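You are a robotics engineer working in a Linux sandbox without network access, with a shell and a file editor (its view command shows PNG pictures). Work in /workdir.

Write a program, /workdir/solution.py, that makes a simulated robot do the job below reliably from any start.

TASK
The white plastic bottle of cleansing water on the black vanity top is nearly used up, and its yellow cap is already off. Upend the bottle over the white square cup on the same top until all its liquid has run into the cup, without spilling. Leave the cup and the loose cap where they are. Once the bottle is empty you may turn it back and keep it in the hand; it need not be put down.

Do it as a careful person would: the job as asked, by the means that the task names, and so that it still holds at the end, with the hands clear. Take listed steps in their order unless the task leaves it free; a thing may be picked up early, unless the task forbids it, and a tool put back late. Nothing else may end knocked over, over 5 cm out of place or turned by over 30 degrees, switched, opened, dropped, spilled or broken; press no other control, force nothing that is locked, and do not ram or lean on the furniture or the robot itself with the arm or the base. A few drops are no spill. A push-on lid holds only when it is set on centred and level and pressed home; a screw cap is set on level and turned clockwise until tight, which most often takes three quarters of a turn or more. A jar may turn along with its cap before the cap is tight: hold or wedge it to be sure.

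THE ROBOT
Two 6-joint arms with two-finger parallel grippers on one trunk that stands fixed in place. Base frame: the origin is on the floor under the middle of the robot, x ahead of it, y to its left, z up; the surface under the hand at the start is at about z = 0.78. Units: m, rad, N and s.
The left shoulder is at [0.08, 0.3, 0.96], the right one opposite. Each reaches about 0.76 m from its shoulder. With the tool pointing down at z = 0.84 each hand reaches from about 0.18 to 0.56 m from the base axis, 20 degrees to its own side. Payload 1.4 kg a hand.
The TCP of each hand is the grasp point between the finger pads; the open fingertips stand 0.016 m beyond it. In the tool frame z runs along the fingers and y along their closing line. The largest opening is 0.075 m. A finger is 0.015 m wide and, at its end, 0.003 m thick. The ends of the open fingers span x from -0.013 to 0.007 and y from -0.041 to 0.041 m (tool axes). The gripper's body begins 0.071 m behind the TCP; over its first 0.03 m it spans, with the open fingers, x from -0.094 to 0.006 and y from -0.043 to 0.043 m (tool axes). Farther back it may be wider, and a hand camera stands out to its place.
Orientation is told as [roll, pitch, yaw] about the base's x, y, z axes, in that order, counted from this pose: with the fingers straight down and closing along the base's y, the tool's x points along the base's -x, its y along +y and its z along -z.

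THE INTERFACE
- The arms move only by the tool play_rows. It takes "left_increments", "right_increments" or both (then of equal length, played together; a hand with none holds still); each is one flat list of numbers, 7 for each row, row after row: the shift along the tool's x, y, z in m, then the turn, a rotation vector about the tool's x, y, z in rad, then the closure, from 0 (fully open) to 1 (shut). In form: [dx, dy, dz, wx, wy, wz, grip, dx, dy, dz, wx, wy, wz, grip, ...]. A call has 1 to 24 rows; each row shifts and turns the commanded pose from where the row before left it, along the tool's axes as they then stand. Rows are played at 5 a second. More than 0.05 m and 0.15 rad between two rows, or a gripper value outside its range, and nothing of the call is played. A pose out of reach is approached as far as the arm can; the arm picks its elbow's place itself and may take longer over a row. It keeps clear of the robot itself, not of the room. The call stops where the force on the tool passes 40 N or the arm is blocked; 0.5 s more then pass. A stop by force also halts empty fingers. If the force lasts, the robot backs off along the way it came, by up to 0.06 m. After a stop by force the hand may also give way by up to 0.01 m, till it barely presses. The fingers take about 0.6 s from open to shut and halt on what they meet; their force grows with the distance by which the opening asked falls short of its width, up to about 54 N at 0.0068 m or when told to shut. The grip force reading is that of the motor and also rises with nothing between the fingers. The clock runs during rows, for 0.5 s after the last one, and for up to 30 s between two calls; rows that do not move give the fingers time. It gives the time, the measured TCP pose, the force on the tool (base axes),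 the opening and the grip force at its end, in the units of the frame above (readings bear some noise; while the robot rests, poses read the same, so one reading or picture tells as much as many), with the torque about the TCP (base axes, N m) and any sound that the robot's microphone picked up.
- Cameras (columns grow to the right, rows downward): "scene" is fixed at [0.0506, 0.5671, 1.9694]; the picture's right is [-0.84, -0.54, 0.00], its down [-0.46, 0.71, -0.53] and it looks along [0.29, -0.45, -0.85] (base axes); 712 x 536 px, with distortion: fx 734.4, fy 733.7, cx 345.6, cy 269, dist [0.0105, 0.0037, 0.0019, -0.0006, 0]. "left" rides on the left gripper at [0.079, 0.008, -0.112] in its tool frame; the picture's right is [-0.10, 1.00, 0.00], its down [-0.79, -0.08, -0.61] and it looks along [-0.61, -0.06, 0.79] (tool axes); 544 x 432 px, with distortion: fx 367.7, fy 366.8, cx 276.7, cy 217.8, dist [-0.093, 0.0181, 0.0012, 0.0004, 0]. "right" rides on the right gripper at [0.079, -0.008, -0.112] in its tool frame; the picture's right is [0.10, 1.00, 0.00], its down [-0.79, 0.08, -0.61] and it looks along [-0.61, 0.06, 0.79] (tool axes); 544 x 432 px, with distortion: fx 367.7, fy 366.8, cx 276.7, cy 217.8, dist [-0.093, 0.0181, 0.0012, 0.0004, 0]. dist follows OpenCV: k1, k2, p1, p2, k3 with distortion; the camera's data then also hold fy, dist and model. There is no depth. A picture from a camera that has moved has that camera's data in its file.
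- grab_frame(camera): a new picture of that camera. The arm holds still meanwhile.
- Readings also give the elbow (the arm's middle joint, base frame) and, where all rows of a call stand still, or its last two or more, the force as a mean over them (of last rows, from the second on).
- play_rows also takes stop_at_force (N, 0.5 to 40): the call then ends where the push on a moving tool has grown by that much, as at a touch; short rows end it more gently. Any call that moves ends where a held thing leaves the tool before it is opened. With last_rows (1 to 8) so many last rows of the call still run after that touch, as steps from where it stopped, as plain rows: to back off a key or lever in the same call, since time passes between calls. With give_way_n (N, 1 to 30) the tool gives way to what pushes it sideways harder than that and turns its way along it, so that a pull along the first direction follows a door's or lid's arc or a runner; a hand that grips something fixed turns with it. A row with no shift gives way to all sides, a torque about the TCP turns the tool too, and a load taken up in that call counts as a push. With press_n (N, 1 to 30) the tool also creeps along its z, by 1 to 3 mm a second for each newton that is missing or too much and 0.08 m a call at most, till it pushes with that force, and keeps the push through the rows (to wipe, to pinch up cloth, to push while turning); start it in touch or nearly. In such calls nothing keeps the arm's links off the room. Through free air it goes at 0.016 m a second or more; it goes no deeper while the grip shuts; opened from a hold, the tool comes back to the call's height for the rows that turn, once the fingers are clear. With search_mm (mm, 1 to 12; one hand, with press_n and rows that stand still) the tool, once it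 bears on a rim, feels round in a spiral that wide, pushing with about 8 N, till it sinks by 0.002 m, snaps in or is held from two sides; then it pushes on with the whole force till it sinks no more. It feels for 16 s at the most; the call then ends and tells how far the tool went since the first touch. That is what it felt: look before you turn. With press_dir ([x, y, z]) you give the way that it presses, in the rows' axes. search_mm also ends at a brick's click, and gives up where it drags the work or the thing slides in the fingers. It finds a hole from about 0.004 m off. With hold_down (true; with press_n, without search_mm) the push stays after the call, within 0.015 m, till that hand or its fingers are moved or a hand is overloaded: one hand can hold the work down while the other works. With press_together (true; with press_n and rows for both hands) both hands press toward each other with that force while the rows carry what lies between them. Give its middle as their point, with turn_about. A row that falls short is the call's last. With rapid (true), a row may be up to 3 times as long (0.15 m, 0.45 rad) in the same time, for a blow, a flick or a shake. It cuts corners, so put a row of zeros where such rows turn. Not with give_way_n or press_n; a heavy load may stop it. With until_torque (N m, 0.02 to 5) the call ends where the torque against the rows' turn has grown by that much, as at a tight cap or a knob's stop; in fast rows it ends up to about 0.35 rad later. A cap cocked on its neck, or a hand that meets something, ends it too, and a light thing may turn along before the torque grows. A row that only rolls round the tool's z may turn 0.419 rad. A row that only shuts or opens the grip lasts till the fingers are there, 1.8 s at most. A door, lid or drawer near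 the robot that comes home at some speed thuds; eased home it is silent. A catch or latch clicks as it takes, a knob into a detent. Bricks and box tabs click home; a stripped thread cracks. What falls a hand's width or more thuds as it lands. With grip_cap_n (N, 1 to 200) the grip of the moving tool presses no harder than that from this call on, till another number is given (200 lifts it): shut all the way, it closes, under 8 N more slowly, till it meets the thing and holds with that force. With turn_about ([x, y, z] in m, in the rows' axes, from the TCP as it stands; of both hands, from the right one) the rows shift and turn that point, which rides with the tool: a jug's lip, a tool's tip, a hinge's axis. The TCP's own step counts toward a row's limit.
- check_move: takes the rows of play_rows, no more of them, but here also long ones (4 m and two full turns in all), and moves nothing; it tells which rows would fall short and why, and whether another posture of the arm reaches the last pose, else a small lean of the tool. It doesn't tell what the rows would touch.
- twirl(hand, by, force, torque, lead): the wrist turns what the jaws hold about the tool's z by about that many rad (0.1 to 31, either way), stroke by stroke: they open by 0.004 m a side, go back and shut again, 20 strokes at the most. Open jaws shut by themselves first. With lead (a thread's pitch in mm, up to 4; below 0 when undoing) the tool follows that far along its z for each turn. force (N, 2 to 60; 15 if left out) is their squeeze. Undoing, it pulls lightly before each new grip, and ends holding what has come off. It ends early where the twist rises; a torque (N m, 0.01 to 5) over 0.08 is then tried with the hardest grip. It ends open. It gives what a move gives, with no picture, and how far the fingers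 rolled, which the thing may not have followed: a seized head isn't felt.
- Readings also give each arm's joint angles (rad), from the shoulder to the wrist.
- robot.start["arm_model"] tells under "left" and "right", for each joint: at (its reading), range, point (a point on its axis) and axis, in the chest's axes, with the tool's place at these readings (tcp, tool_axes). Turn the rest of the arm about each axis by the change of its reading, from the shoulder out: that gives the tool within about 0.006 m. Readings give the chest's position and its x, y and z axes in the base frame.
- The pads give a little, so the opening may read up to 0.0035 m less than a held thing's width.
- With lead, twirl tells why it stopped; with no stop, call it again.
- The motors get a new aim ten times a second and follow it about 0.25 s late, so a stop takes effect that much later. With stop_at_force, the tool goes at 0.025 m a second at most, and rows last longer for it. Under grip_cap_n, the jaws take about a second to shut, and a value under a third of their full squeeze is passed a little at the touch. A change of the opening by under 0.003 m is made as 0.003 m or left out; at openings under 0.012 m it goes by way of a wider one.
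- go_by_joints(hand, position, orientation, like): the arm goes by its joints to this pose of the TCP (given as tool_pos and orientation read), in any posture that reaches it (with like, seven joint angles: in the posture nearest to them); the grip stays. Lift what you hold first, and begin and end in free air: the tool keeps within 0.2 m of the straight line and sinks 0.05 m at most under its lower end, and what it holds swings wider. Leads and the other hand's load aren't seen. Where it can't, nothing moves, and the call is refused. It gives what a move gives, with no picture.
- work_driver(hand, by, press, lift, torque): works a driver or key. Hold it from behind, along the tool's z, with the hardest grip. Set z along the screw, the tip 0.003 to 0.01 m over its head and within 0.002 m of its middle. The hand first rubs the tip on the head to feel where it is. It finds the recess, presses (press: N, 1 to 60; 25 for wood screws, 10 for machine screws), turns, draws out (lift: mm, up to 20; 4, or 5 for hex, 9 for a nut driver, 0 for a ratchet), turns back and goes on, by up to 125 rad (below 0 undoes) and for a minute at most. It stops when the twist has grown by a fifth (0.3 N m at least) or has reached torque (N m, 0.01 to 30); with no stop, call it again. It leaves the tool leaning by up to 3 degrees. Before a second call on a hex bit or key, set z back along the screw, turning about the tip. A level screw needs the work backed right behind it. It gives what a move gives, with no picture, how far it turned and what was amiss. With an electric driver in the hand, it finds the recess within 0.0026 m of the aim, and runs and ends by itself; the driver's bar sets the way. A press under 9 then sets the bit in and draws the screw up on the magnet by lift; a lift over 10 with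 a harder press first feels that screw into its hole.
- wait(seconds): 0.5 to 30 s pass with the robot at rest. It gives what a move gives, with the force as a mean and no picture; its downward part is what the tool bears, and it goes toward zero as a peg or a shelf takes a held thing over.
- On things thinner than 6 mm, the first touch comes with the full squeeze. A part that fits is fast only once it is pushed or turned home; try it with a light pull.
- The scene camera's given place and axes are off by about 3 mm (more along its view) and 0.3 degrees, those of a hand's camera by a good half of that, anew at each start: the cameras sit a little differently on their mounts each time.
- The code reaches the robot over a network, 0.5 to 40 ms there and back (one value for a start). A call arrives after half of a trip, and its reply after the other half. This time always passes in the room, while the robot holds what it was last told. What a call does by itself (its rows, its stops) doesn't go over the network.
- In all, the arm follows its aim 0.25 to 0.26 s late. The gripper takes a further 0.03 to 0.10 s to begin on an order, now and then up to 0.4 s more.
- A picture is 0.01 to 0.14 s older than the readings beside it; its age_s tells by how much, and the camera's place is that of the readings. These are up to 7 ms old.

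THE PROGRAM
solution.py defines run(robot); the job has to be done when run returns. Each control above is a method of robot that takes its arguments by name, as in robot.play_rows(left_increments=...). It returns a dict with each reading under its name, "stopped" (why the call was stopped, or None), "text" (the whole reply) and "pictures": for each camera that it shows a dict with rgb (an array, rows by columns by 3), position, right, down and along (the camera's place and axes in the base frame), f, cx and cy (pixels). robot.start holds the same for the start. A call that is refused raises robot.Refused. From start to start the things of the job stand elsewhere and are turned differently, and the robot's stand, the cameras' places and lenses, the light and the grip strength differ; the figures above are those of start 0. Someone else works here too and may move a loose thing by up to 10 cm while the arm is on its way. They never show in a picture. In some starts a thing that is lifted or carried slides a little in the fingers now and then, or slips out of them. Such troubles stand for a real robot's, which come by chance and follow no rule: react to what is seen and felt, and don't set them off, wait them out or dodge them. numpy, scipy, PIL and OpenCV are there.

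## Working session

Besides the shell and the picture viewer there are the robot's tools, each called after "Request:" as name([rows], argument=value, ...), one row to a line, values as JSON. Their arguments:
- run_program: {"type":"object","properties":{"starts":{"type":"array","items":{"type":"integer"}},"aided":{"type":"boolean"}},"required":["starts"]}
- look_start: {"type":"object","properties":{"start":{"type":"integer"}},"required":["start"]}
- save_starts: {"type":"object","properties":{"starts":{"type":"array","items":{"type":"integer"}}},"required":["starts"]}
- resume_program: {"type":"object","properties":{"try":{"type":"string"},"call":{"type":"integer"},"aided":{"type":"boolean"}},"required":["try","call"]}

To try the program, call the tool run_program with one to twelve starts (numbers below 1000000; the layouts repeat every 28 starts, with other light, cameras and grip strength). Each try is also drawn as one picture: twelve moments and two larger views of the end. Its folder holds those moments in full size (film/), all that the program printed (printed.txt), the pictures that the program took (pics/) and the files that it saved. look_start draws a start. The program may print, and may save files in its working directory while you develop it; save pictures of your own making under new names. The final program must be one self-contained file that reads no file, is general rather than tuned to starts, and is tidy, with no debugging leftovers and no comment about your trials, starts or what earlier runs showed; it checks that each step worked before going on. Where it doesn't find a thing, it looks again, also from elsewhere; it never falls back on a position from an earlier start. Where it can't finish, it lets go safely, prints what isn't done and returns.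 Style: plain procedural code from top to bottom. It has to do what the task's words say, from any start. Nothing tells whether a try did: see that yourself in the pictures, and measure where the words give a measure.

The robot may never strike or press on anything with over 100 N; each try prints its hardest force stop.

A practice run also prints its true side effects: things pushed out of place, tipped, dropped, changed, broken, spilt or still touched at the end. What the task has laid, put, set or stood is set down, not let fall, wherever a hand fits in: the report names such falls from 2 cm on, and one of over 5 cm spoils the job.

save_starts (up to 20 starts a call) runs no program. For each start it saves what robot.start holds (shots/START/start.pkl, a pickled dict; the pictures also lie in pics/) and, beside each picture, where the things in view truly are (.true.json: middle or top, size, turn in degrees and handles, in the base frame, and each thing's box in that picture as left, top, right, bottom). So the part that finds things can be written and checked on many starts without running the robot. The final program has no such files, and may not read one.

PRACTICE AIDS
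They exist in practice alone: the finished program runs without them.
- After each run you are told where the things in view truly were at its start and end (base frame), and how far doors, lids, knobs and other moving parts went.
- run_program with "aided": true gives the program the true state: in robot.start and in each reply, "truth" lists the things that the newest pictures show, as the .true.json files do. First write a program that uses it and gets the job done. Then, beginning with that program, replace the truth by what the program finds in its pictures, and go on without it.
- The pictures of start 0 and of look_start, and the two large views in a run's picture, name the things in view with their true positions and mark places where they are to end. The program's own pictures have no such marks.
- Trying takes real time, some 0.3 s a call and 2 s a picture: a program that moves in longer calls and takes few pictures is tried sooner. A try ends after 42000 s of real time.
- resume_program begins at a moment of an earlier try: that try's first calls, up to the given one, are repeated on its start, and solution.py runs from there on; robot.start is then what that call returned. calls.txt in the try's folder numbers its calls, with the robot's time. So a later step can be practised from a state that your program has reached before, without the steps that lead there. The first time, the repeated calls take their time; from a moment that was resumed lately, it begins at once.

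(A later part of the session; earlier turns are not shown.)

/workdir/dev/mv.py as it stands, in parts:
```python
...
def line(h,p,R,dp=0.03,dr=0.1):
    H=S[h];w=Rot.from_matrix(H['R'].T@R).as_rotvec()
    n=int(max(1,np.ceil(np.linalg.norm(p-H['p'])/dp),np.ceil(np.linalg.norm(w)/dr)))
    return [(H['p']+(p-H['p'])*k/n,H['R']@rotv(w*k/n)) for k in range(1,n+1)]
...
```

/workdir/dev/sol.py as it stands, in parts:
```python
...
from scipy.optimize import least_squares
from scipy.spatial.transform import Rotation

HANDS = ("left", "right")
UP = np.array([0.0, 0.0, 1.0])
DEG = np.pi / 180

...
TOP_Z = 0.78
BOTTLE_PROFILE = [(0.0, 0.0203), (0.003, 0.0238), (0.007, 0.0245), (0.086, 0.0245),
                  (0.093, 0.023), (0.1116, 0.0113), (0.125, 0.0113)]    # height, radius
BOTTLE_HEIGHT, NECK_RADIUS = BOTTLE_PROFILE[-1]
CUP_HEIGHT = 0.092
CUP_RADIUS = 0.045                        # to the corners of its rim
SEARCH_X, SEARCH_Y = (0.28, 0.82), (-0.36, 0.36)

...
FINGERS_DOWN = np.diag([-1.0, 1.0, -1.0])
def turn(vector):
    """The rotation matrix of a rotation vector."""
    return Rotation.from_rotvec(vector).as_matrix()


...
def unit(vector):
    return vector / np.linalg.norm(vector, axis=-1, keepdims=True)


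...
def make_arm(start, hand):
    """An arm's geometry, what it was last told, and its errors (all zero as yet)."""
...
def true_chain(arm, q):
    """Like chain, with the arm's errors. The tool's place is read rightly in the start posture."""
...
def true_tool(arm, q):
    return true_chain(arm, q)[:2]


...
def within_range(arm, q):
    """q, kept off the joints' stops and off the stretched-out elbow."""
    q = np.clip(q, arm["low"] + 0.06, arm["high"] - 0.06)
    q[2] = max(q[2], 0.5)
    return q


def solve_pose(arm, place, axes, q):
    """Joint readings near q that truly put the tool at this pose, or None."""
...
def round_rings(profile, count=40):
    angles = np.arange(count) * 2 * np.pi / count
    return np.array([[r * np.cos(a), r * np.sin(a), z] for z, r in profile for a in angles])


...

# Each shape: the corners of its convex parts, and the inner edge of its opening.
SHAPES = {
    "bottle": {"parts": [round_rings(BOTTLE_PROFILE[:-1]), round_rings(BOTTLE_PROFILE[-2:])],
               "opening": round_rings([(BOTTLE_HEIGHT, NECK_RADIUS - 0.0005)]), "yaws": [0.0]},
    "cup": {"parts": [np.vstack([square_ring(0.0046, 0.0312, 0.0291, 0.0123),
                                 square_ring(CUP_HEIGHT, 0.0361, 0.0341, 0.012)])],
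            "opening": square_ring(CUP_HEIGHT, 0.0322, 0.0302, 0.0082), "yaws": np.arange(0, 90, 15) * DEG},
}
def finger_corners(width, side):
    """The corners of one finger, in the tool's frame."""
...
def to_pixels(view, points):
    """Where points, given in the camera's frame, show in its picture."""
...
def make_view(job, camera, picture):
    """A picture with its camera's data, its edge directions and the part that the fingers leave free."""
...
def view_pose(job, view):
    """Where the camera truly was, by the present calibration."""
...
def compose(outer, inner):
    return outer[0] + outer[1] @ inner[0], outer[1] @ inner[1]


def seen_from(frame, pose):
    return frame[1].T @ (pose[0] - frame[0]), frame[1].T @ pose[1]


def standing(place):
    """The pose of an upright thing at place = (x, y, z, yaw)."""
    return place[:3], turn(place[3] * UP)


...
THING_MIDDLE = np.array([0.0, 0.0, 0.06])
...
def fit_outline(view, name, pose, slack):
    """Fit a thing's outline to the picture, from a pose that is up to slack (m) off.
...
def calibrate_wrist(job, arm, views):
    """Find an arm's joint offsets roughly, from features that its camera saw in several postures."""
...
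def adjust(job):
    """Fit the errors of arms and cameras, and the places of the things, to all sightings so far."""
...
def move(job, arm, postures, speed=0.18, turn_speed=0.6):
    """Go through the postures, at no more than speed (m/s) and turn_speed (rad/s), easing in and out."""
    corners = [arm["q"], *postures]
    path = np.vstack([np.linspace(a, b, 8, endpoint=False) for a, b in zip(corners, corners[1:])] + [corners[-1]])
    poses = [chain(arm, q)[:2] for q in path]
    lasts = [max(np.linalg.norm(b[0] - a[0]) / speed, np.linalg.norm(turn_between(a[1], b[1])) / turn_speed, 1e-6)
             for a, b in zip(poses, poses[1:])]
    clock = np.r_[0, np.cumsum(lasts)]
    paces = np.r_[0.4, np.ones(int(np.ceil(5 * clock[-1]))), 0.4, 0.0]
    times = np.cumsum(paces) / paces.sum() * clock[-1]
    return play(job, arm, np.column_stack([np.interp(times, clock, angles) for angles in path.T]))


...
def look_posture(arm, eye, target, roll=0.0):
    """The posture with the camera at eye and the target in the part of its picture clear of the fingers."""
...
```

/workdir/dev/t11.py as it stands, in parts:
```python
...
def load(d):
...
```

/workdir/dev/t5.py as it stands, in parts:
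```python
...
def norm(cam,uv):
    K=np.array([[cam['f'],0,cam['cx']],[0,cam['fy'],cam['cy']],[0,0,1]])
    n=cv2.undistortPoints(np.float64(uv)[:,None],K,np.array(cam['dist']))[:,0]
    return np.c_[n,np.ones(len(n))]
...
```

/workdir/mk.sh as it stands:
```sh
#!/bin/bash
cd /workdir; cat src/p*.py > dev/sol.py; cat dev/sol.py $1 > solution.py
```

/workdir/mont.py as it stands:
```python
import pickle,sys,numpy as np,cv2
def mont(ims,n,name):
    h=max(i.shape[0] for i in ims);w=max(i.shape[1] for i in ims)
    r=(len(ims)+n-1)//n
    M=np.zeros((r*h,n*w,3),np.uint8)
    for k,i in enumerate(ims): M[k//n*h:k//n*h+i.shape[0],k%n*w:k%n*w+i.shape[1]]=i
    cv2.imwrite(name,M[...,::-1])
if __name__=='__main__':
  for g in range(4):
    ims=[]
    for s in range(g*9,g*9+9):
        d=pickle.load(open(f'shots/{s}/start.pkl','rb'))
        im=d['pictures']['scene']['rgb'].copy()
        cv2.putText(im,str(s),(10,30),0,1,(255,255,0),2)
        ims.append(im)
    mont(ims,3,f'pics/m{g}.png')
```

View /workdir/pics/own.png

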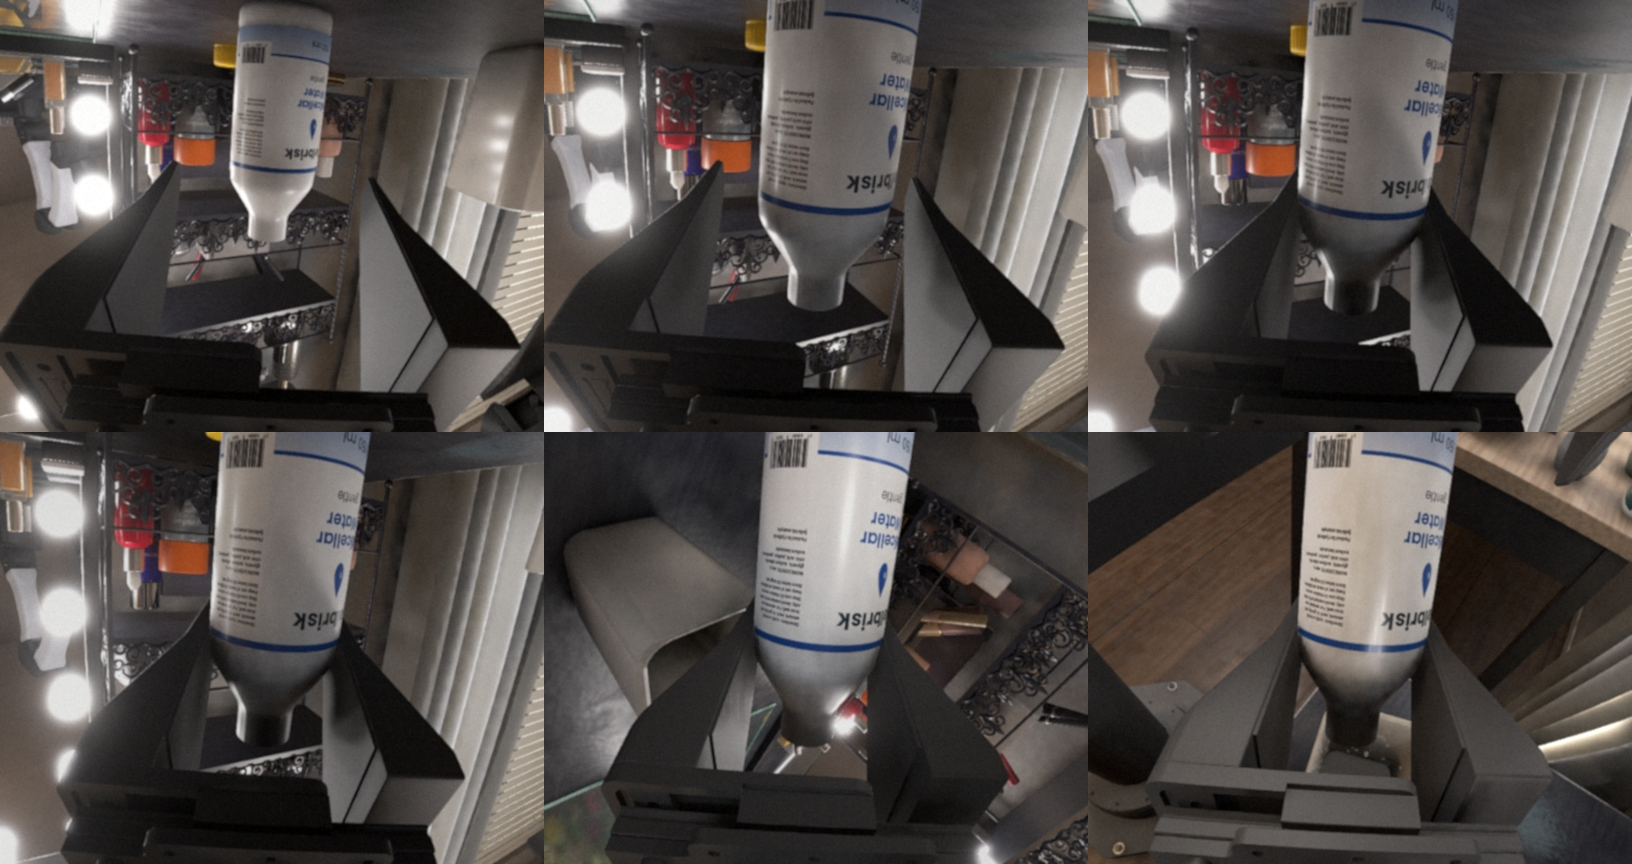

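```bash
cd /workdir; cat > src/p6_plan.py <<'E'


# ---------------------------------------------------------------- planning

GRASP_HEIGHT = 0.078
HELD_WIDTH = 0.046
WRIST_ROLL = 1.99                         # of the last joint while pouring: close to its stop
WRIST_SWINGS = np.arange(0.95, -1.4, -0.145)
READY_TILT = 68 * DEG                     # the little liquid that is left stays in up to this tilt

# Balls (x, y, z, radius) that cover the gripper's body and its camera, in the tool's frame.
BODY_BALLS = np.array([[-0.043, 0, -0.11, 0.035], [-0.043, 0, -0.167, 0.04], [0.04, 0, -0.12, 0.02],
                       [0.087, 0.008, -0.122, 0.023], [0.087, -0.008, -0.122, 0.023]]
                      + [[x, y, -0.075, 0.012] for x in (-0.085, -0.043, 0) for y in (-0.035, 0, 0.035)])
BOTTLE_SKIN = round_rings([(z, np.interp(z, *np.transpose(BOTTLE_PROFILE)))
                           for z in np.linspace(0, BOTTLE_HEIGHT, 11)], 12)


def hand_balls(held):
    """Balls that cover a hand, open or with the bottle at the pose held, in the tool's frame."""
    points = [] if held is None else [BOTTLE_SKIN @ held[1].T + held[0]]
    for side in (1, -1):
        corners = finger_corners(0.075 if held is None else HELD_WIDTH, side)
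        points.append([(a + b) / 2 for a, b in itertools.combinations_with_replacement(corners, 2)])
    points = np.vstack(points)
    return np.vstack([BODY_BALLS, np.column_stack([points, np.zeros(len(points))])])


def arm_balls(arm, q, hand):
    """The centres and radii of the hand's balls and of balls over forearm and wrist, in the base frame."""
    tool, axes, points, directions = true_chain(arm, q)
    motor = points[4] + 0.025 * directions[4] * np.sign(directions[4] @ (points[4] - points[3]))
    links = np.vstack([np.linspace(points[2], points[3], 5), motor, points[5]])
    return np.vstack([links, tool + hand[:, :3] @ axes.T]), np.r_[np.full(len(links), 0.04), hand[:, 3]]


def beside(job, name, points):
    """How far points are outside of a standing thing's ground plan."""
    half_x, half_y, corner = SHAPES[name]["plan"]
    foot, axes = standing(job["stand"][name]["place"])
    return np.linalg.norm(np.maximum(np.abs((points - foot) @ axes)[:, :2] + corner - [half_x, half_y], 0), axis=1) - corner


def clearance(job, arm, postures, held=None, things=("cup",)):
    """The least room on the way through the postures: to the top, the things, the other arm and the back."""
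    other = job["arms"][OTHER[arm["hand"]]]
    others, other_radii = arm_balls(other, other["q"], BODY_BALLS)
    back = job["back"]
    hand, rooms = hand_balls(held), []
    for q in between(postures, 5):
        centres, radii = arm_balls(arm, q, hand)
        gaps = [centres[:, 2] - TOP_Z, back - centres[:, 0], (cdist(centres, others) - other_radii).min(axis=1) - 0.06]
        for name in things:
            above = centres[:, 2] - TOP_Z - SHAPES[name]["height"]
            gaps.append(np.hypot(np.maximum(beside(job, name, centres), 0), np.maximum(above, 0)))
        rooms.append((np.min(gaps, axis=0) - radii).min())
    return min(rooms)


def tilt_of(arm, q, held):
    return np.arccos(np.clip(compose(true_tool(arm, q), held)[1][2, 2], -1, 1))


def between_pads(pose):
    """The bottle's pose in the tool's frame, once the pads have centred it."""
    return pose[0] * [1, 0, 1], turn([0, np.arctan2(pose[1][0, 2], pose[1][2, 2]), 0])


def plan_grasp(job, arm, swing, pitch):
    """Postures to take the bottle with the tool swung aside from the arm and pitched down, or None."""
    foot = job["stand"]["bottle"]["place"][:3]
    heading = turn((np.arctan2(*(foot - arm["points"][0])[1::-1]) + swing) * UP)
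    ahead, axes = heading[:, 0], heading @ turn([0, pitch - np.pi / 2, 0]) @ FINGERS_DOWN
    grasp = foot + GRASP_HEIGHT * UP + 0.003 * ahead
    look_from = look_posture(arm, foot - 0.29 * ahead + 0.2 * UP, foot + THING_MIDDLE)
    postures = [look_from]
    for back, up in ((0.075, 0.005), (0.04, 0.002), (0, 0), (0, 0.06), (0, 0.125)):
        if postures[-1] is not None:
            postures.append(solve_pose(arm, grasp - back * ahead + up * UP, axes, postures[-1]))
    if postures[-1] is None:
        return None
    held = between_pads(seen_from((grasp, axes), (foot, np.eye(3))))
    room = min(clearance(job, arm, [watch_posture(job, arm), *postures[:2]], things=SHAPES),
               clearance(job, arm, postures[1:4]), clearance(job, arm, postures[4:], held))
    if room < 0.006:
        return None
    cost = (100 * max(0.03 - room, 0) + 2 * swing ** 2 + 4 * pitch
            + 4 * max(postures[1][2] - 2.5, 0) + 4 * max(0.9 - postures[-1][2], 0))
    return {"arm": arm, "swing": swing, "pitch": pitch, "look": look_from, "before": postures[1],
            "reach": postures[2:4], "lift": postures[4:], "held": held, "cost": cost}


def pour_posture(job, arm, held, style, swing, height=0.0):
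    """The posture with the bottle's lip over the cup, as low as hand and bottle allow (or height more).

    The style is the side to which the last joint is rolled and the wrist's slope. The swing of the
    wrist's middle joint then upends the bottle while the gripper stays above the stream.
    """
    side, slope = style
    aim, hand = job["stand"]["cup"]["place"][:2], hand_balls(held)
    q = np.array([0.5, 0.6, 1.5, 0.0, np.pi / 2 + side * swing, side * WRIST_ROLL])
    for _ in range(25):
        q[3] = np.pi / 2 + slope - q[1] - q[2]
        tool, axes, points, directions = true_chain(arm, q)
        foot, axis = tool + axes @ held[0], axes @ held[1][:, 2]
        lip = foot + BOTTLE_HEIGHT * axis - NECK_RADIUS * unit(UP - axis[2] * axis)
        shift = np.r_[aim - 0.012 * axis[:2] - lip[:2], 0]           # the stream leaps forward a little
        centres = tool + hand[:, :3] @ axes.T + shift
        allowed = CUP_HEIGHT + 0.016 - 1.5 * np.maximum(beside(job, "cup", centres) - hand[:, 3] - 0.016, 0)
        shift[2] = height + (TOP_Z + np.maximum(allowed, 0.025) + hand[:, 3] - centres[:, 2]).max()
        if np.linalg.norm(shift) < 3e-4:
            return q if np.allclose(q, within_range(arm, q)) else None
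        moves = np.cross(directions, lip - points)
        step = np.linalg.solve(np.column_stack([moves[0], moves[1] - moves[3], moves[2] - moves[3]]), shift)
        q[:3] += step * min(1.0, 0.4 / np.abs(step).max())
        q[2] = max(q[2], 0.3)
    return None


def plan_pour(job, arm, held, style):
    """The swings that upend the bottle over the cup in this style, and a posture to begin from, or None."""
    swings, postures = [], []
    for swing in WRIST_SWINGS:
        q = pour_posture(job, arm, held, style, swing)
        if q is not None and tilt_of(arm, q, held) < READY_TILT:
            swings, postures = [swing], [q]
        elif postures and q is not None and clearance(job, arm, [postures[-1], q], held) > 0.006:
            swings.append(swing)
            postures.append(q)
        elif postures:
            break
    if not postures or tilt_of(arm, postures[-1], held) < 134 * DEG:
        return None
    ready = pour_posture(job, arm, held, style, swings[0], 0.045)
    if ready is None or clearance(job, arm, [ready, postures[0]], held) < 0.006:
        return None
    cost = (8 * (np.pi - tilt_of(arm, postures[-1], held)) + 5 * max(55 * DEG - style[1], 0)
            + 4 * max(0.9 - min(q[2] for q in postures), 0))
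    return {"style": style, "swings": swings, "ready": ready, "cost": cost}


def plan_pours(job, arm, held):
    plans = [plan_pour(job, arm, held, style) for style in itertools.product((1, -1), np.array([65, 57, 50, 43]) * DEG)]
    return sorted(filter(None, plans), key=lambda plan: plan["cost"])


def plan_carry(job, arm, held, start, end):
    """Postures from start to end that keep clear of everything and the liquid in, or None."""
    for rise in (0.0, 0.03, 0.06, 0.09):
        way = [start, *[raised(arm, q, rise) for q in (start, end)], end]
        if (all(q is not None for q in way) and clearance(job, arm, way[1:3], held) > 0.018
                and max(tilt_of(arm, q, held) for q in between(way[1:3], 8)) < READY_TILT + 5 * DEG):
            return way[1:]
    return None
E
python3 - <<'E'
import re
s=open('/workdir/src/p1_head.py').read()
s=s.replace("from scipy.spatial.transform","from scipy.spatial.distance import cdist\nfrom scipy.spatial.transform")
s=s.replace('HANDS = ("left", "right")\n','HANDS = ("left", "right")\nOTHER = {"left": "right", "right": "left"}\n')
s=s.replace("CUP_RADIUS = 0.045                        # to the corners of its rim\n","")
s+='''

def raised(arm, q, height):
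    tool, axes = true_tool(arm, q)
    return solve_pose(arm, tool + height * UP, axes, q)


def between(postures, count):
    """Postures along the straight joint paths through these, count on each leg."""
    legs = [np.linspace(a, b, count, endpoint=False) for a, b in zip(postures, postures[1:])]
    return np.vstack([*legs, postures[-1]])
'''
open('/workdir/src/p1_head.py','w').write(s)
s=open('/workdir/src/p2_vision.py').read()
s=s.replace('''# Each shape: the corners of its convex parts, and the inner edge of its opening.''','''# Each shape: the corners of its convex parts, the inner edge of its opening, the yaws in which
# it looks different, and its height and ground plan (half sides and corner radius).''')
s=s.replace('''NECK_RADIUS - 0.0005)]), "yaws": [0.0]},''','''NECK_RADIUS - 0.0005)]), "yaws": [0.0],
               "height": BOTTLE_HEIGHT, "plan": (0.0245, 0.0245, 0.0245)},''')
s=s.replace('''np.arange(0, 90, 15) * DEG},''','''np.arange(0, 90, 15) * DEG,
            "height": CUP_HEIGHT, "plan": (0.0361, 0.0341, 0.012)},''')
open('/workdir/src/p2_vision.py','w').write(s)
s=open('/workdir/src/p4_motion.py').read()
s=s.replace('''    corners = [arm["q"], *postures]
    path = np.vstack([np.linspace(a, b, 8, endpoint=False) for a, b in zip(corners, corners[1:])] + [corners[-1]])
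''','''    path = between([arm["q"], *postures], 8)
''')
s+='''

def watch_posture(job, arm, target=(0.52, 0.0, 0.83)):
    """Where a hand waits out of the other's way, with the target in view."""
    return look_posture(arm, np.array([0.22, 0.36 * arm["side"], 1.14]), target)
'''
open('/workdir/src/p4_motion.py','w').write(s)
E
./mk.sh; cat > dev/t13.py <<'E'
import sys,pickle,time,json;sys.path.insert(0,'dev')
from sol import *
np.set_printoptions(precision=2,suppress=True,linewidth=170)
def layout(n):
    import glob
    T={}
    for f in glob.glob(f'shots/{n}/pics/*.true.json'):
        j=json.load(open(f));j=j.get('things',j) if isinstance(j,dict) else j
        for t in j:T[t['name']]=t
    return T
def mkjob(n,b=None,c=None):
    st=pickle.load(open(f'shots/{n}/start.pkl','rb'));T=layout(n)
    job={"reply":st,"arms":{h:make_arm(st,h) for h in HANDS},"scene_errors":np.zeros(6),"stands":[]}
    b=T['micellar water bottle']['centre'][:2] if b is None else b;c=T['square cup']['centre'][:2] if c is None else c
    job['stand']={'bottle':{'place':np.r_[b,.78,0]},'cup':{'place':np.r_[c,.78,T['square cup']['yaw']*DEG]}}
    job['back']=max(b[0],c[0])+.07
    for a in job['arms'].values():a['q']=watch_posture(job,a)
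    job['rack']=T['glass plate']['centre'][0]+.083+.06
    return job
if __name__=='__main__':
  for n in range(int(sys.argv[1]),int(sys.argv[2])):
    job=mkjob(n);t=time.time();out=''
    for h,arm in job['arms'].items():
        G=sorted(filter(None,[plan_grasp(job,arm,s*DEG,20*DEG) for s in range(-45,46,15)]),key=lambda p:p['cost'])
        held=between_pads(seen_from((np.array([0,0,.078]),turn([0,20*DEG-np.pi/2,0])@FINGERS_DOWN),(np.zeros(3),np.eye(3))))
        P=plan_pours(job,arm,held)
        out+=f" | {h[0]} G{len(G)} "+(f"{G[0]['swing']/DEG:.0f}:{G[0]['cost']:.1f}" if G else '')+' P '+' '.join(f"{p['style'][0]*p['style'][1]/DEG:.0f}:{p['cost']:.1f}" for p in P[:2])+f" ({len(P)})"
        if G and P: out+=' C%s'%(plan_carry(job,arm,held,G[0]['lift'][-1],P[0]['ready']) is not None)
    print(n,job['stand']['bottle']['place'][:2],job['stand']['cup']['place'][:2],out,round(time.time()-t,1))
E
python3 dev/t13.py 0 14 > /tmp/a.txt & python3 dev/t13.py 14 28 >/tmp/b.txt; wait; cat /tmp/a.txt /tmp/b.txt
```

```text
0 [ 0.53 -0.07] [0.47 0.08]  | l G1 30:3.4 P 65:4.3 57:4.3 (3) CTrue | r G7 0:2.9 P 50:5.9 57:6.3 (2) CFalse 0.4
1 [ 0.45 -0.16] [0.46 0.05]  | l G3 0:2.9 P  (0) | r G7 45:4.1 P  (0) 0.3
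2 [ 0.62 -0.07] [0.54 0.05]  | l G1 30:4.2 P -65:4.3 65:4.3 (6) CTrue | r G5 0:2.9 P -57:5.0 57:5.0 (3) CFalse 0.6
3 [ 0.5  -0.09] [0.63 0.08]  | l G6 0:2.9 P  (0) | r G7 15:3.4 P  (0) 0.8
4 [ 0.67 -0.03] [0.51 0.03]  | l G0  P 65:4.3 -65:4.3 (6) | r G3 15:3.0 P -65:4.3 65:4.3 (6) CTrue 0.6
5 [ 0.68 -0.02] [ 0.5  -0.01]  | l G1 -15:4.2 P -65:4.3 65:4.3 (6) CTrue | r G2 15:3.5 P -65:4.3 65:4.3 (6) CTrue 0.6
6 [ 0.65 -0.1 ] [ 0.43 -0.03]  | l G0  P 65:4.3 -65:4.3 (6) | r G5 0:2.9 P 65:4.3 -65:4.3 (6) CTrue 0.6
7 [ 0.51 -0.03] [0.65 0.08]  | l G7 0:2.9 P  (0) | r G7 0:2.9 P  (0) 1.0
8 [0.52 0.02] [0.61 0.14]  | l G7 0:2.9 P  (0) | r G7 0:2.9 P  (0) 0.7
9 [ 0.55 -0.08] [0.63 0.13]  | l G6 0:2.9 P  (0) | r G7 0:2.9 P  (0) 0.7
10 [ 0.62 -0.06] [0.62 0.06]  | l G2 30:3.6 P  (0) | r G6 0:2.9 P  (0) 0.8
11 [ 0.45 -0.08] [ 0.61 -0.04]  | l G7 0:2.9 P  (0) | r G7 30:3.6 P  (0) 0.7
12 [ 0.51 -0.04] [ 0.61 -0.05]  | l G7 0:2.9 P  (0) | r G7 0:3.0 P  (0) 0.7
13 [ 0.5  -0.01] [0.57 0.19]  | l G7 0:2.9 P  (0) | r G7 0:2.9 P  (0) 0.7
14 [0.51 0.03] [0.58 0.16]  | l G6 0:2.9 P  (0) | r G7 0:2.9 P  (0) 0.7
15 [ 0.49 -0.01] [0.63 0.13]  | l G7 0:2.9 P  (0) | r G7 0:3.0 P  (0) 0.7
16 [0.62 0.08] [0.53 0.03]  | l G1 -45:4.8 P 65:4.3 -65:4.3 (6) CTrue | r G0  P 57:4.3 -57:4.3 (4) 0.6
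17 [ 0.63 -0.06] [0.43 0.1 ]  | l G3 15:3.0 P -65:4.3 65:4.3 (6) CTrue | r G6 0:2.9 P 65:4.2 -65:4.3 (6) CFalse 0.6
18 [ 0.67 -0.04] [0.56 0.1 ]  | l G1 15:4.4 P 65:4.3 -65:4.3 (6) CTrue | r G5 0:2.9 P  (0) 0.7
19 [ 0.53 -0.1 ] [0.55 0.1 ]  | l G5 0:2.9 P  (0) | r G7 15:3.0 P  (0) 0.5
20 [ 0.39 -0.07] [0.59 0.12]  | l G7 15:3.3 P  (0) | r G7 -45:4.1 P  (0) 0.7
21 [ 0.54 -0.11] [0.6  0.05]  | l G4 0:2.9 P  (0) | r G7 0:2.9 P  (0) 0.6
22 [ 0.42 -0.1 ] [0.41 0.14]  | l G4 0:2.9 P 50:5.1 57:5.3 (2) CFalse | r G7 -45:4.1 P  (0) 0.4
23 [ 0.62 -0.  ] [ 0.48 -0.07]  | l G4 0:2.9 P 65:4.3 -65:4.3 (6) CTrue | r G2 45:5.0 P -65:4.3 65:4.3 (6) CTrue 0.6
24 [ 0.61 -0.12] [0.59 0.04]  | l G1 15:3.3 P 50:5.9 57:6.3 (2) CFalse | r G7 0:2.9 P  (0) 0.6
25 [ 0.48 -0.07] [0.44 0.05]  | l G1 45:4.7 P 57:5.3 50:5.9 (2) CTrue | r G6 30:3.4 P  (0) 0.4
26 [0.45 0.06] [0.64 0.13]  | l G7 -30:3.6 P  (0) | r G7 0:2.9 P  (0) 0.7
27 [ 0.59 -0.01] [0.48 0.04]  | l G0  P 65:4.3 -65:4.3 (6) | r G3 30:3.4 P -65:4.3 65:4.3 (6) CTrue 0.6
```

```bash
cd /workdir; cat > dev/t14.py <<'E'
import sys;sys.path.insert(0,'dev')
from t13 import *
held=between_pads(seen_from((np.array([0,0,.078]),turn([0,20*DEG-np.pi/2,0])@FINGERS_DOWN),(np.zeros(3),np.eye(3))))
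hb=hand_balls(held)
for n in (0,3,7,8,11,12,13,15,19,20,22,24,26):
    job=mkjob(n);job['back']=2;c=job['stand']['cup']['place'];out=''
    for h,arm in job['arms'].items():
        for side in (1,-1):
            best=None
            for sl in (65,57,50,43):
                p=plan_pour(job,arm,held,(side,sl*DEG))
                if p:
                    Q=[pour_posture(job,arm,held,p['style'],s) for s in p['swings']]
                    xs=[(lambda c,r:(c[:,0]+r).max())(*arm_balls(arm,q,hb)) for q in Q]
                    best=f" {h[0]}{side*sl:+d} {xs[0]-c[0]:.3f} {max(xs)-c[0]:.3f} t{tilt_of(arm,Q[-1],held)/DEG:.0f}|"
                    if sl<=57:break
            out+=best or ' none |'
    print(n,c[:2],'room %.3f'%(job['rack']-c[0]),out)
E
python3 dev/t14.py
```

```text
0 [0.47 0.08] room 0.277  l+57 0.050 0.102 t149| l-57 0.132 0.132 t149| r+57 0.030 0.143 t149| r-57 0.151 0.151 t149|
3 [0.63 0.08] room 0.169  l+50 0.092 0.092 t147| l-50 0.136 0.136 t147| none | none |
7 [0.65 0.08] room 0.096  none | none | none | none |
8 [0.61 0.14] room 0.193  l+57 0.077 0.080 t149| l-57 0.123 0.123 t149| none | none |
11 [ 0.61 -0.04] room 0.139  none | none | r+50 0.085 0.099 t147| r-50 0.137 0.137 t147|
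12 [ 0.61 -0.05] room 0.143  none | none | r+50 0.086 0.096 t147| r-50 0.137 0.137 t147|
13 [0.57 0.19] room 0.228  l+57 0.083 0.083 t149| l-57 0.118 0.118 t149| none | none |
15 [0.63 0.13] room 0.117  l+57 0.076 0.083 t149| l-57 0.124 0.124 t149| none | none |
19 [0.55 0.1 ] room 0.247  l+57 0.064 0.091 t149| l-57 0.128 0.128 t149| none | none |
20 [0.59 0.12] room 0.105  l+57 0.071 0.087 t149| l-57 0.126 0.126 t149| none | none |
22 [0.41 0.14] room 0.295  l+57 0.050 0.085 t149| l-57 0.128 0.128 t149| none | r-57 0.166 0.166 t149|
24 [0.59 0.04] room 0.110  l+57 0.058 0.106 t149| l-57 0.132 0.132 t149| none | none |
26 [0.64 0.13] room 0.065  l+57 0.077 0.082 t149| l-57 0.124 0.124 t149| none | none |
```

Request:
look_start(start=26)

```text
time: 0.0
left_tool_pos: [0.3966, 0.3022, 0.8862]
left_orientation: [0.007, 0.0, -0.004]
left_wrist_force: [-0.1, 0.8, -0.5]
left_ft_torque: [0.02, -0.01, -0.04]
left_gripper_width: 0.075
left_gripper_force: 0.0
left_joint angles: [-0.002, 0.464, 0.0, 1.627, 1.051, 1.578, -0.005]
left_elbow: [0.1979, 0.2999, 1.1959]
right_tool_pos: [0.3975, -0.2997, 0.8853]
right_orientation: [-0.005, -0.005, 0.008]
right_wrist_force: [-1.1, -0.2, -0.4]
right_ft_torque: [-0.02, -0.02, 0.01]
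right_gripper_width: 0.075
right_gripper_force: 0.1
right_joint angles: [0.003, 0.464, 0.0, 1.628, 1.044, 1.576, -0.005]
right_elbow: [0.1981, -0.2989, 1.196]
chest position: [0.0001, -0.0002, 0.9601]
chest axes: [[1.0, 0.0, 0.0], [0.0, 1.0, 0.0], [0.0, 0.0, 1.0]]
pictures: runs/011_start26/pics/000_scene.png, runs/011_start26/pics/000_right.png, runs/011_start26/pics/000_left.png
```

```bash
cd /workdir; python3 - <<'E'
import pickle,sys,cv2,numpy as np;sys.path.insert(0,'.')
from mont import mont
st=pickle.load(open('shots/26/start.pkl','rb'))
a=st['pictures']['scene']['rgb']
st,log=pickle.load(open('runs/010_start20/log.pkl','rb'))
g=lambda x:np.uint8(255*(x/255.)**.7)
mont([g(cv2.resize(a,(816,648))),g(cv2.resize(log[3][2]['rgb'][::-1,::-1],(816,648)))],2,'pics/x.png')
E
```

```text
(no output)
```

View /workdir/pics/x.png

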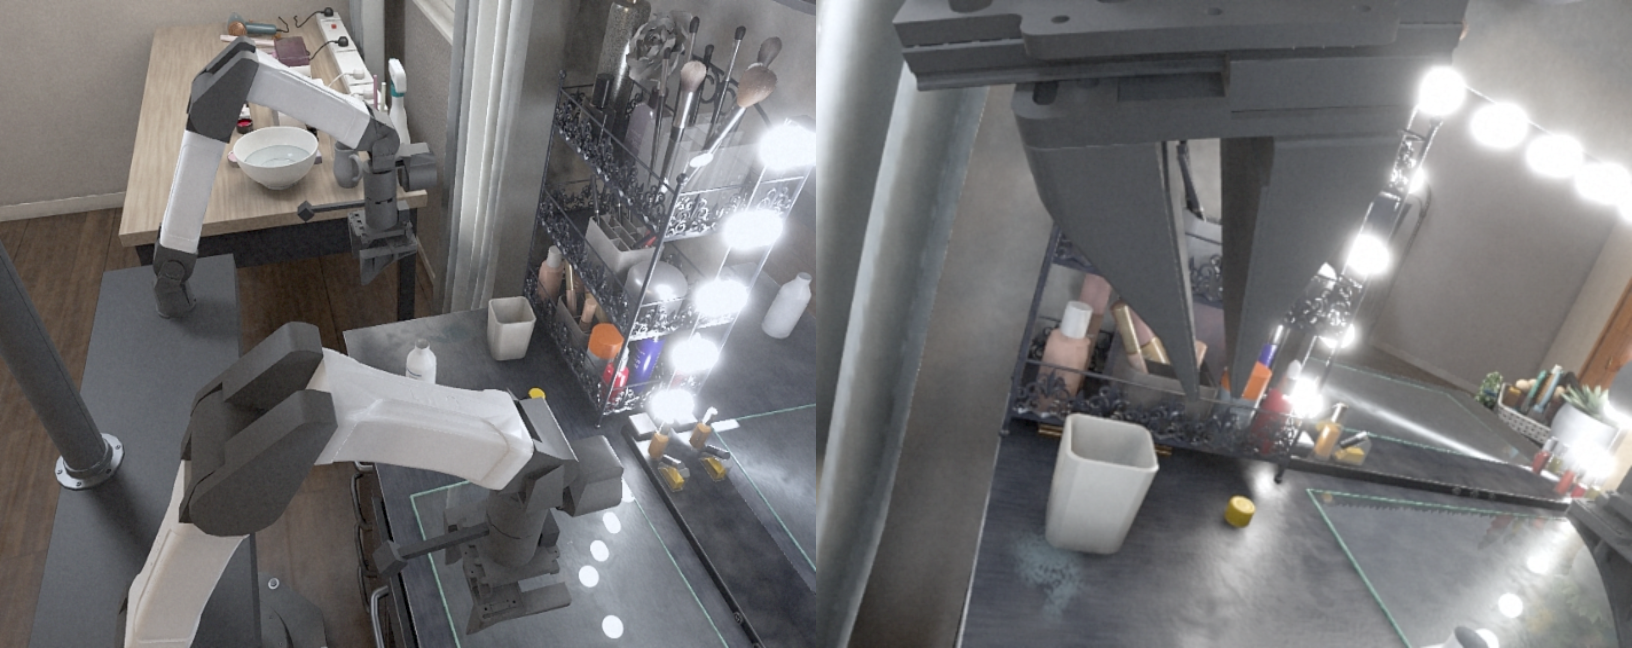

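```bash
cd /workdir; python3 - <<'E'
s=open('src/p6_plan.py').read()
a=s.index('def pour_posture');b=s.index('def plan_pour(')
s=s[:a]+'''def lip_of(bottle):
    """The lowest point of the mouth of the bottle at this pose, and its axis."""
    axis = bottle[1][:, 2]
    return bottle[0] + BOTTLE_HEIGHT * axis - NECK_RADIUS * unit(UP - axis[2] * axis), axis


def stream(lip, axis, speed):
    """Points of the stream from the lip down to the cup's rim."""
    fall = speed * max(-axis[2], 0)
    times = np.linspace(0, (np.sqrt(fall ** 2 + 2 * GRAVITY * max(lip[2] - TOP_Z - CUP_HEIGHT, 0)) - fall) / GRAVITY, 6)
    return lip + np.outer(times, speed * axis) - np.outer(GRAVITY / 2 * times ** 2, UP)


def pour_posture(job, arm, held, wrist, height=0.0):
    """The posture that aims the stream at the cup's middle from as low as hand and bottle allow, or None.

    wrist is the slope of the link behind the wrist's middle joint, that joint's swing and the last one's roll.
    """
    aim, hand = job["stand"]["cup"]["place"][:2], hand_balls(held)
    q = np.array([0.5, 0.6, 1.5, 0.0, np.pi / 2 + wrist[1], wrist[2]])
    for _ in range(25):
        q[3] = np.pi / 2 + wrist[0] - q[1] - q[2]
        tool, axes, points, directions = true_chain(arm, q)
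        lip, axis = lip_of(compose((tool, axes), held))
        shift = np.r_[aim - stream(lip - height * UP, axis, STREAM_SPEED / 1.5)[-1, :2], 0]
        centres = tool + hand[:, :3] @ axes.T + shift
        allowed = CUP_HEIGHT + 0.016 - 1.5 * np.maximum(beside(job, "cup", centres) - hand[:, 3] - 0.016, 0)
        shift[2] = height + (TOP_Z + np.maximum(allowed, 0.025) + hand[:, 3] - centres[:, 2]).max()
        if np.linalg.norm(shift) < 3e-4:
            return q if np.allclose(q, within_range(arm, q)) else None
        moves = np.cross(directions, lip - points)
        step = np.linalg.solve(np.column_stack([moves[0], moves[1] - moves[3], moves[2] - moves[3]]), shift)
        q[:3] += step * min(1.0, 0.4 / np.abs(step).max())
        q[2] = max(q[2], 0.3)
    return None


'''+s[b:]
s=s.replace("READY_TILT =","GRAVITY, STREAM_SPEED = 9.81, 0.27\nREADY_TILT =")
open('src/p6_plan.py','w').write(s)
E
./mk.sh; cat > dev/t14.py <<'E'
import sys;sys.path.insert(0,'dev')
from t13 import *
held=between_pads(seen_from((np.array([0,0,.078]),turn([0,20*DEG-np.pi/2,0])@FINGERS_DOWN),(np.zeros(3),np.eye(3))))
hb=hand_balls(held);fing=hb[-110:,:3]
for n,h in ((26,'left'),(7,'left'),(11,'right'),(0,'left')):
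    job=mkjob(n);job['back']=2;c=job['stand']['cup']['place'];arm=job['arms'][h];print(n,c[:2])
    for side in (-1,1):
      for t0,t1 in ((62,62),(52,52),(52,40),(42,42),(42,32)):
        out=f'{side:+d} {t0} {t1}'
        for u0 in (.2,-.15,-.5):
            W=between([np.array([t0*DEG,u0,.3]),np.array([t0*DEG,u0,1.99]),np.array([t1*DEG,-1.37,1.99])],11)*[1,side,side]
            R=[]
            for w in W:
                q=pour_posture(job,arm,held,w)
                if q is None:
                    if R and R[-1][0]>90:break
                    continue
                tl=tilt_of(arm,q,held)/DEG;ce,r=arm_balls(arm,q,hb);T=true_tool(arm,q);lip,ax=lip_of(compose(T,held))
                sd=cdist(stream(lip,ax,.3),T[0]+fing@T[1].T).min()
                if tl<68:R=[]
                R.append((tl,(ce[:,0]+r).max()-c[0],lip[2]-.872,sd,q[2]))
            R=np.array(R)
            if len(R)<3:out+=' | none';continue
            F=R[(R[:,0]>85)&(R[:,0]<123)]
            if not len(F):out+=' | none';continue
            out+=f' | t{R[0,0]:.0f}-{R[-1,0]:.0f} ov{R[:,1].max()*1e3:4.0f} h{F[0,2]*1e3:3.0f},{F[:,2].max()*1e3:3.0f} sd{F[:,3].min()*1e3:3.0f} e{R[:,4].min():.1f}'
        if side==-1 or n==7:print(out)
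E
python3 dev/t14.py
```

```text
26 [0.64 0.13]
-1 62 62 | t66-142 ov 118 h 31, 31 sd 20 e0.5 | t66-144 ov 109 h 31, 31 sd 20 e0.5 | t66-146 ov  97 h 31, 31 sd 18 e0.5
-1 52 52 | t64-148 ov 122 h 32, 38 sd 18 e0.7 | t63-148 ov 108 h 30, 38 sd 18 e0.7 | t66-148 ov  92 h 32, 38 sd 16 e0.7
-1 52 40 | t64-142 ov 122 h 32, 43 sd 17 e1.0 | t63-142 ov 108 h 30, 38 sd 18 e1.0 | t66-142 ov  92 h 32, 38 sd 16 e1.0
-1 42 42 | t68-143 ov 122 h 35, 48 sd 15 e0.9 | t68-143 ov 105 h 34, 42 sd 15 e0.9 | t67-143 ov  85 h 34, 44 sd 13 e0.9
-1 42 32 | t68-137 ov 122 h 35, 53 sd 15 e1.1 | t68-137 ov 105 h 34, 53 sd 15 e1.1 | t67-137 ov  85 h 34, 51 sd 13 e1.1
7 [0.65 0.08]
-1 62 62 | none | none | none
-1 52 52 | t64-122 ov 127 h 32, 38 sd 18 e0.6 | t63-128 ov 114 h 30, 38 sd 18 e0.5 | t66-127 ov  98 h 31, 38 sd 16 e0.5
-1 52 40 | t64-138 ov 127 h 32, 47 sd 17 e0.6 | t63-139 ov 114 h 30, 40 sd 18 e0.5 | t66-138 ov  98 h 31, 38 sd 16 e0.6
-1 42 42 | t68-138 ov 128 h 34, 48 sd 15 e0.6 | t68-136 ov 112 h 34, 45 sd 15 e0.7 | t67-138 ov  93 h 34, 46 sd 13 e0.6
-1 42 32 | t68-137 ov 128 h 34, 53 sd 15 e0.6 | t68-137 ov 112 h 34, 53 sd 15 e0.6 | t67-137 ov  93 h 34, 51 sd 13 e0.6
+1 62 62 | none | none | none
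+1 52 52 | t64-122 ov  54 h 34, 35 sd 18 e0.6 | t63-128 ov  55 h 30, 36 sd 18 e0.5 | t66-127 ov  53 h 31, 36 sd 16 e0.6
+1 52 40 | t64-138 ov  62 h 34, 43 sd 17 e0.6 | t63-139 ov  65 h 30, 36 sd 18 e0.5 | t66-138 ov  62 h 31, 35 sd 16 e0.6
+1 42 42 | t68-138 ov  63 h 34, 44 sd 15 e0.6 | t68-136 ov  55 h 34, 41 sd 15 e0.7 | t67-138 ov  62 h 34, 42 sd 13 e0.6
+1 42 32 | t68-137 ov  64 h 34, 53 sd 15 e0.6 | t68-137 ov  64 h 34, 52 sd 15 e0.6 | t67-137 ov  64 h 34, 49 sd 13 e0.6
11 [ 0.61 -0.04]
-1 62 62 | t49-128 ov 119 h 26, 27 sd 21 e0.5 | t66-127 ov 121 h 31, 31 sd 20 e0.5 | t66-130 ov 109 h 31, 31 sd 18 e0.5
-1 52 52 | t64-148 ov 131 h 32, 35 sd 18 e0.5 | t63-148 ov 120 h 30, 36 sd 18 e0.5 | t66-148 ov 104 h 32, 36 sd 16 e0.5
-1 52 40 | t64-142 ov 131 h 32, 44 sd 17 e0.9 | t63-142 ov 120 h 30, 37 sd 18 e0.9 | t66-142 ov 104 h 32, 36 sd 16 e0.9
-1 42 42 | t68-143 ov 132 h 34, 48 sd 15 e0.8 | t68-143 ov 118 h 34, 44 sd 15 e0.8 | t67-143 ov 100 h 34, 45 sd 13 e0.8
-1 42 32 | t68-137 ov 132 h 34, 53 sd 15 e1.0 | t68-137 ov 118 h 34, 53 sd 15 e1.0 | t67-137 ov 100 h 34, 51 sd 13 e1.0
0 [0.47 0.08]
-1 62 62 | t66-150 ov 131 h 31, 31 sd 20 e1.7 | t66-150 ov 125 h 31, 31 sd 20 e1.7 | t66-150 ov 114 h 31, 31 sd 18 e1.7
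-1 52 52 | t64-148 ov 133 h 32, 34 sd 18 e1.8 | t63-148 ov 124 h 30, 35 sd 18 e1.8 | t66-148 ov 110 h 32, 35 sd 16 e1.8
-1 52 40 | t64-142 ov 133 h 32, 40 sd 17 e1.9 | t63-142 ov 124 h 30, 36 sd 18 e1.9 | t66-142 ov 110 h 32, 35 sd 16 e1.9
-1 42 42 | t68-143 ov 133 h 34, 43 sd 15 e1.9 | t68-143 ov 121 h 34, 39 sd 15 e1.9 | t67-143 ov 106 h 34, 40 sd 13 e1.9
-1 42 32 | t68-137 ov 133 h 34, 52 sd 15 e2.0 | t68-137 ov 121 h 34, 52 sd 15 e2.0 | t67-137 ov 106 h 34, 49 sd 13 e2.0
```

```bash
cd /workdir; cat > dev/t15.py <<'E'
import sys;sys.path.insert(0,'dev')
from t11 import *
def feats(v):
    det=cv2.SIFT_create(nfeatures=1500, contrastThreshold=0.015)
    image = np.uint8(255 * (v["grey"] / v["grey"].max()) ** 0.8)
    k,d=det.detectAndCompute(image, cv2.erode(v["free"], np.ones((9, 9), np.uint8)))
    lens = np.vstack([np.column_stack([np.diag(v["focal"]), v["centre"]]), UP])
    flat = cv2.undistortPoints(np.array([[s.pt] for s in k]), lens, v["dist"])[:, 0]
    return np.c_[flat,np.ones(len(flat))],d
ims=[]
for d in sys.argv[1:]:
    job,views,tr=load(d)
    for h in HANDS:calibrate_wrist(job,job['arms'][h],[v for v in views if v['camera']==h])
    for name in('bottle','cup'):
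        place=np.r_[tr[name]['centre'][:2],.78,tr[name]['yaw']*DEG]
        S=[fit_outline(v,name,seen_from(view_pose(job,v),standing(place)),.012) for v in views]
        job['stands'].append(dict(place=place,sightings=[s for s in S if s and s['score']>.45],name=name))
    adjust(job)
    V=views[:10];F=[feats(v) for v in V];P=[view_pose(job,v) for v in V];pts=[]
    for i,j in itertools.combinations(range(10),2):
        m=[a for a,b in cv2.BFMatcher().knnMatch(F[i][1],F[j][1],k=2) if a.distance<.75*b.distance]
        a=unit(F[i][0][[x.queryIdx for x in m]]@P[i][1].T);b=unit(F[j][0][[x.trainIdx for x in m]]@P[j][1].T);base=P[j][0]-P[i][0]
        n=np.cross(a,b);nn=(n*n).sum(1)+1e-12;s=(np.cross(base,b)*n).sum(1)/nn;t=(np.cross(base,a)*n).sum(1)/nn
        gap=np.abs(n@base)/np.sqrt(nn);ok=(s>.1)&(t>.1)&(gap<.004*s)&(nn>.15**2)
        pts+=list((P[i][0]+a*s[:,None])[ok])
    pts=np.array(pts);st=pickle.load(open(d+'/log.pkl','rb'))[0];T=st['truth'];T=T.get('things',T) if isinstance(T,dict) else T
    g=[t for t in T if t['name']=='glass plate'][0]['centre'];cap=np.array([g[0]+.083,g[1]+.419,0])
    ims.append(pts-cap);sel=pts[(pts[:,2]>.8)&(np.abs(pts[:,1]-cap[1]-.1)<.2)&(pts[:,0]>cap[0]+.03)&(pts[:,0]<1.1)]
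    print(d,len(pts),len(sel),np.sort(sel[:,0]-cap[0])[:30:3]*1e3)
pts=np.vstack(ims);im=np.full((700,1400,3),255,np.uint8)
for p in pts:
    if p[2]>.8:cv2.circle(im,(int(350-p[1]*1000),int(450-p[0]*2000)),1,(0,0,255) if p[2]>.9 else (255,0,0),-1)
    if -.1<p[1]<.3:cv2.circle(im,(int(900+p[0]*2000),int(600-(p[2]-.78)*1500)),1,(0,0,0),-1)
for x in(0,.05,.1):cv2.line(im,(0,int(450-x*2000)),(700,int(450-x*2000)),(0,160,0));cv2.line(im,(int(900+x*2000),0),(int(900+x*2000),700),(0,160,0))
cv2.imwrite('pics/x.png',im)
E
python3 dev/t15.py runs/009_start0 runs/010_start*
```

```text
runs/009_start0 287 78 [59.41 66.74 66.87 67.46 69.22 71.09 74.17 79.23 80.62 82.13]
runs/010_start1 230 83 [61.8  64.85 67.67 68.7  69.55 70.31 72.37 73.32 75.08 76.95]
runs/010_start12 240 71 [50.39 66.41 69.02 69.67 70.42 71.45 72.95 73.51 74.54 75.19]
runs/010_start16 323 84 [69.58 71.07 71.5  72.65 73.11 74.34 74.89 75.93 77.72 78.64]
runs/010_start20 214 67 [65.74 68.1  69.98 72.43 73.9  75.04 79.17 83.62 84.87 86.01]
runs/010_start22 268 111 [51.53 63.49 64.57 68.78 70.33 70.95 72.05 72.52 72.87 75.  ]
runs/010_start4 275 39 [ 34.5   63.13  72.17  73.59  80.65  83.6   92.04  94.29  95.96 106.54]
runs/010_start6 250 56 [54.54 59.1  62.73 63.37 64.42 65.22 72.06 74.72 75.64 76.89]
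```

View /workdir/pics/x.png

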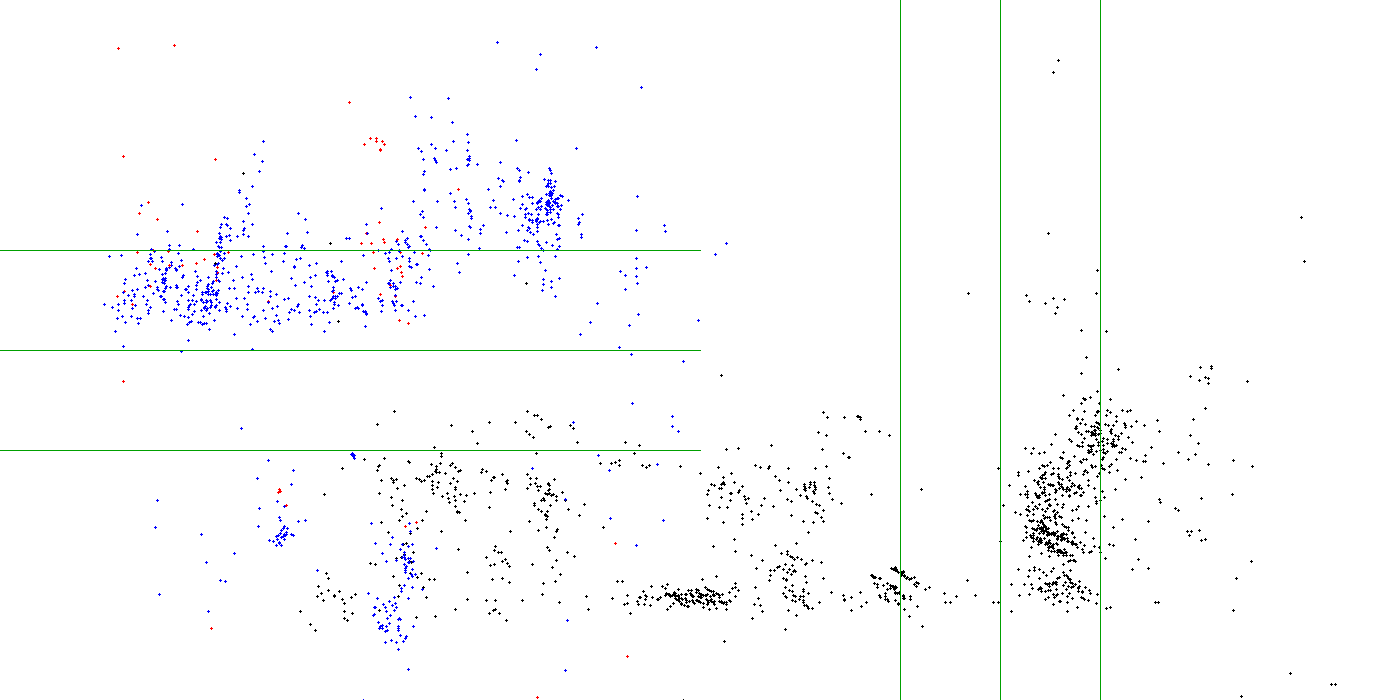

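```bash
cd /workdir; cat > dev/t16.py <<'E'
import sys;sys.path.insert(0,'dev');sys.path.insert(0,'.')
from t13 import *
from mont import mont
ims=[]
for n in (0,2,26,6,27,18):
    job=mkjob(n);T=layout(n);g=T['glass plate']['centre'];cap=np.array([g[0]+.083,g[1]+.419,0])
    pic=job['reply']['pictures']['scene'];v=make_view(job,'scene',pic);im=np.uint8(255*(pic['rgb']/255.)**.65)
    P=lambda X:to_pixels(v,(np.array(X)+cap-v['pose'][0])@v['pose'][1])
    for y,col in((.2,(0,255,0)),(.3,(255,255,0)),(.4,(255,0,0))):
        for x in(.067,):
            a,b=P([[x,y,.78],[x,y,1.1]]);cv2.line(im,tuple(a.astype(int)),tuple(b.astype(int)),col,1)
        a,b=P([[-.1,y,.78],[.067,y,.78]]);cv2.line(im,tuple(a.astype(int)),tuple(b.astype(int)),col,1)
    c=P([[0,.3,.9]])[0].astype(int);x0=np.clip(c[0]-170,0,im.shape[1]-340);y0=np.clip(c[1]-150,0,im.shape[0]-300)
    ims.append(cv2.resize(im[y0:y0+300,x0:x0+340],(510,450)));print(n,v['pose'][0]-cap)
mont(ims,3,'pics/x.png')
E
python3 dev/t16.py
```

```text
0 [-0.64  0.61  1.97]
2 [-0.49  0.46  1.62]
26 [-0.39 -0.59  1.55]
6 [-0.26 -0.45  1.67]
27 [-0.52 -0.49  1.57]
18 [-0.56 -0.38  1.62]
```

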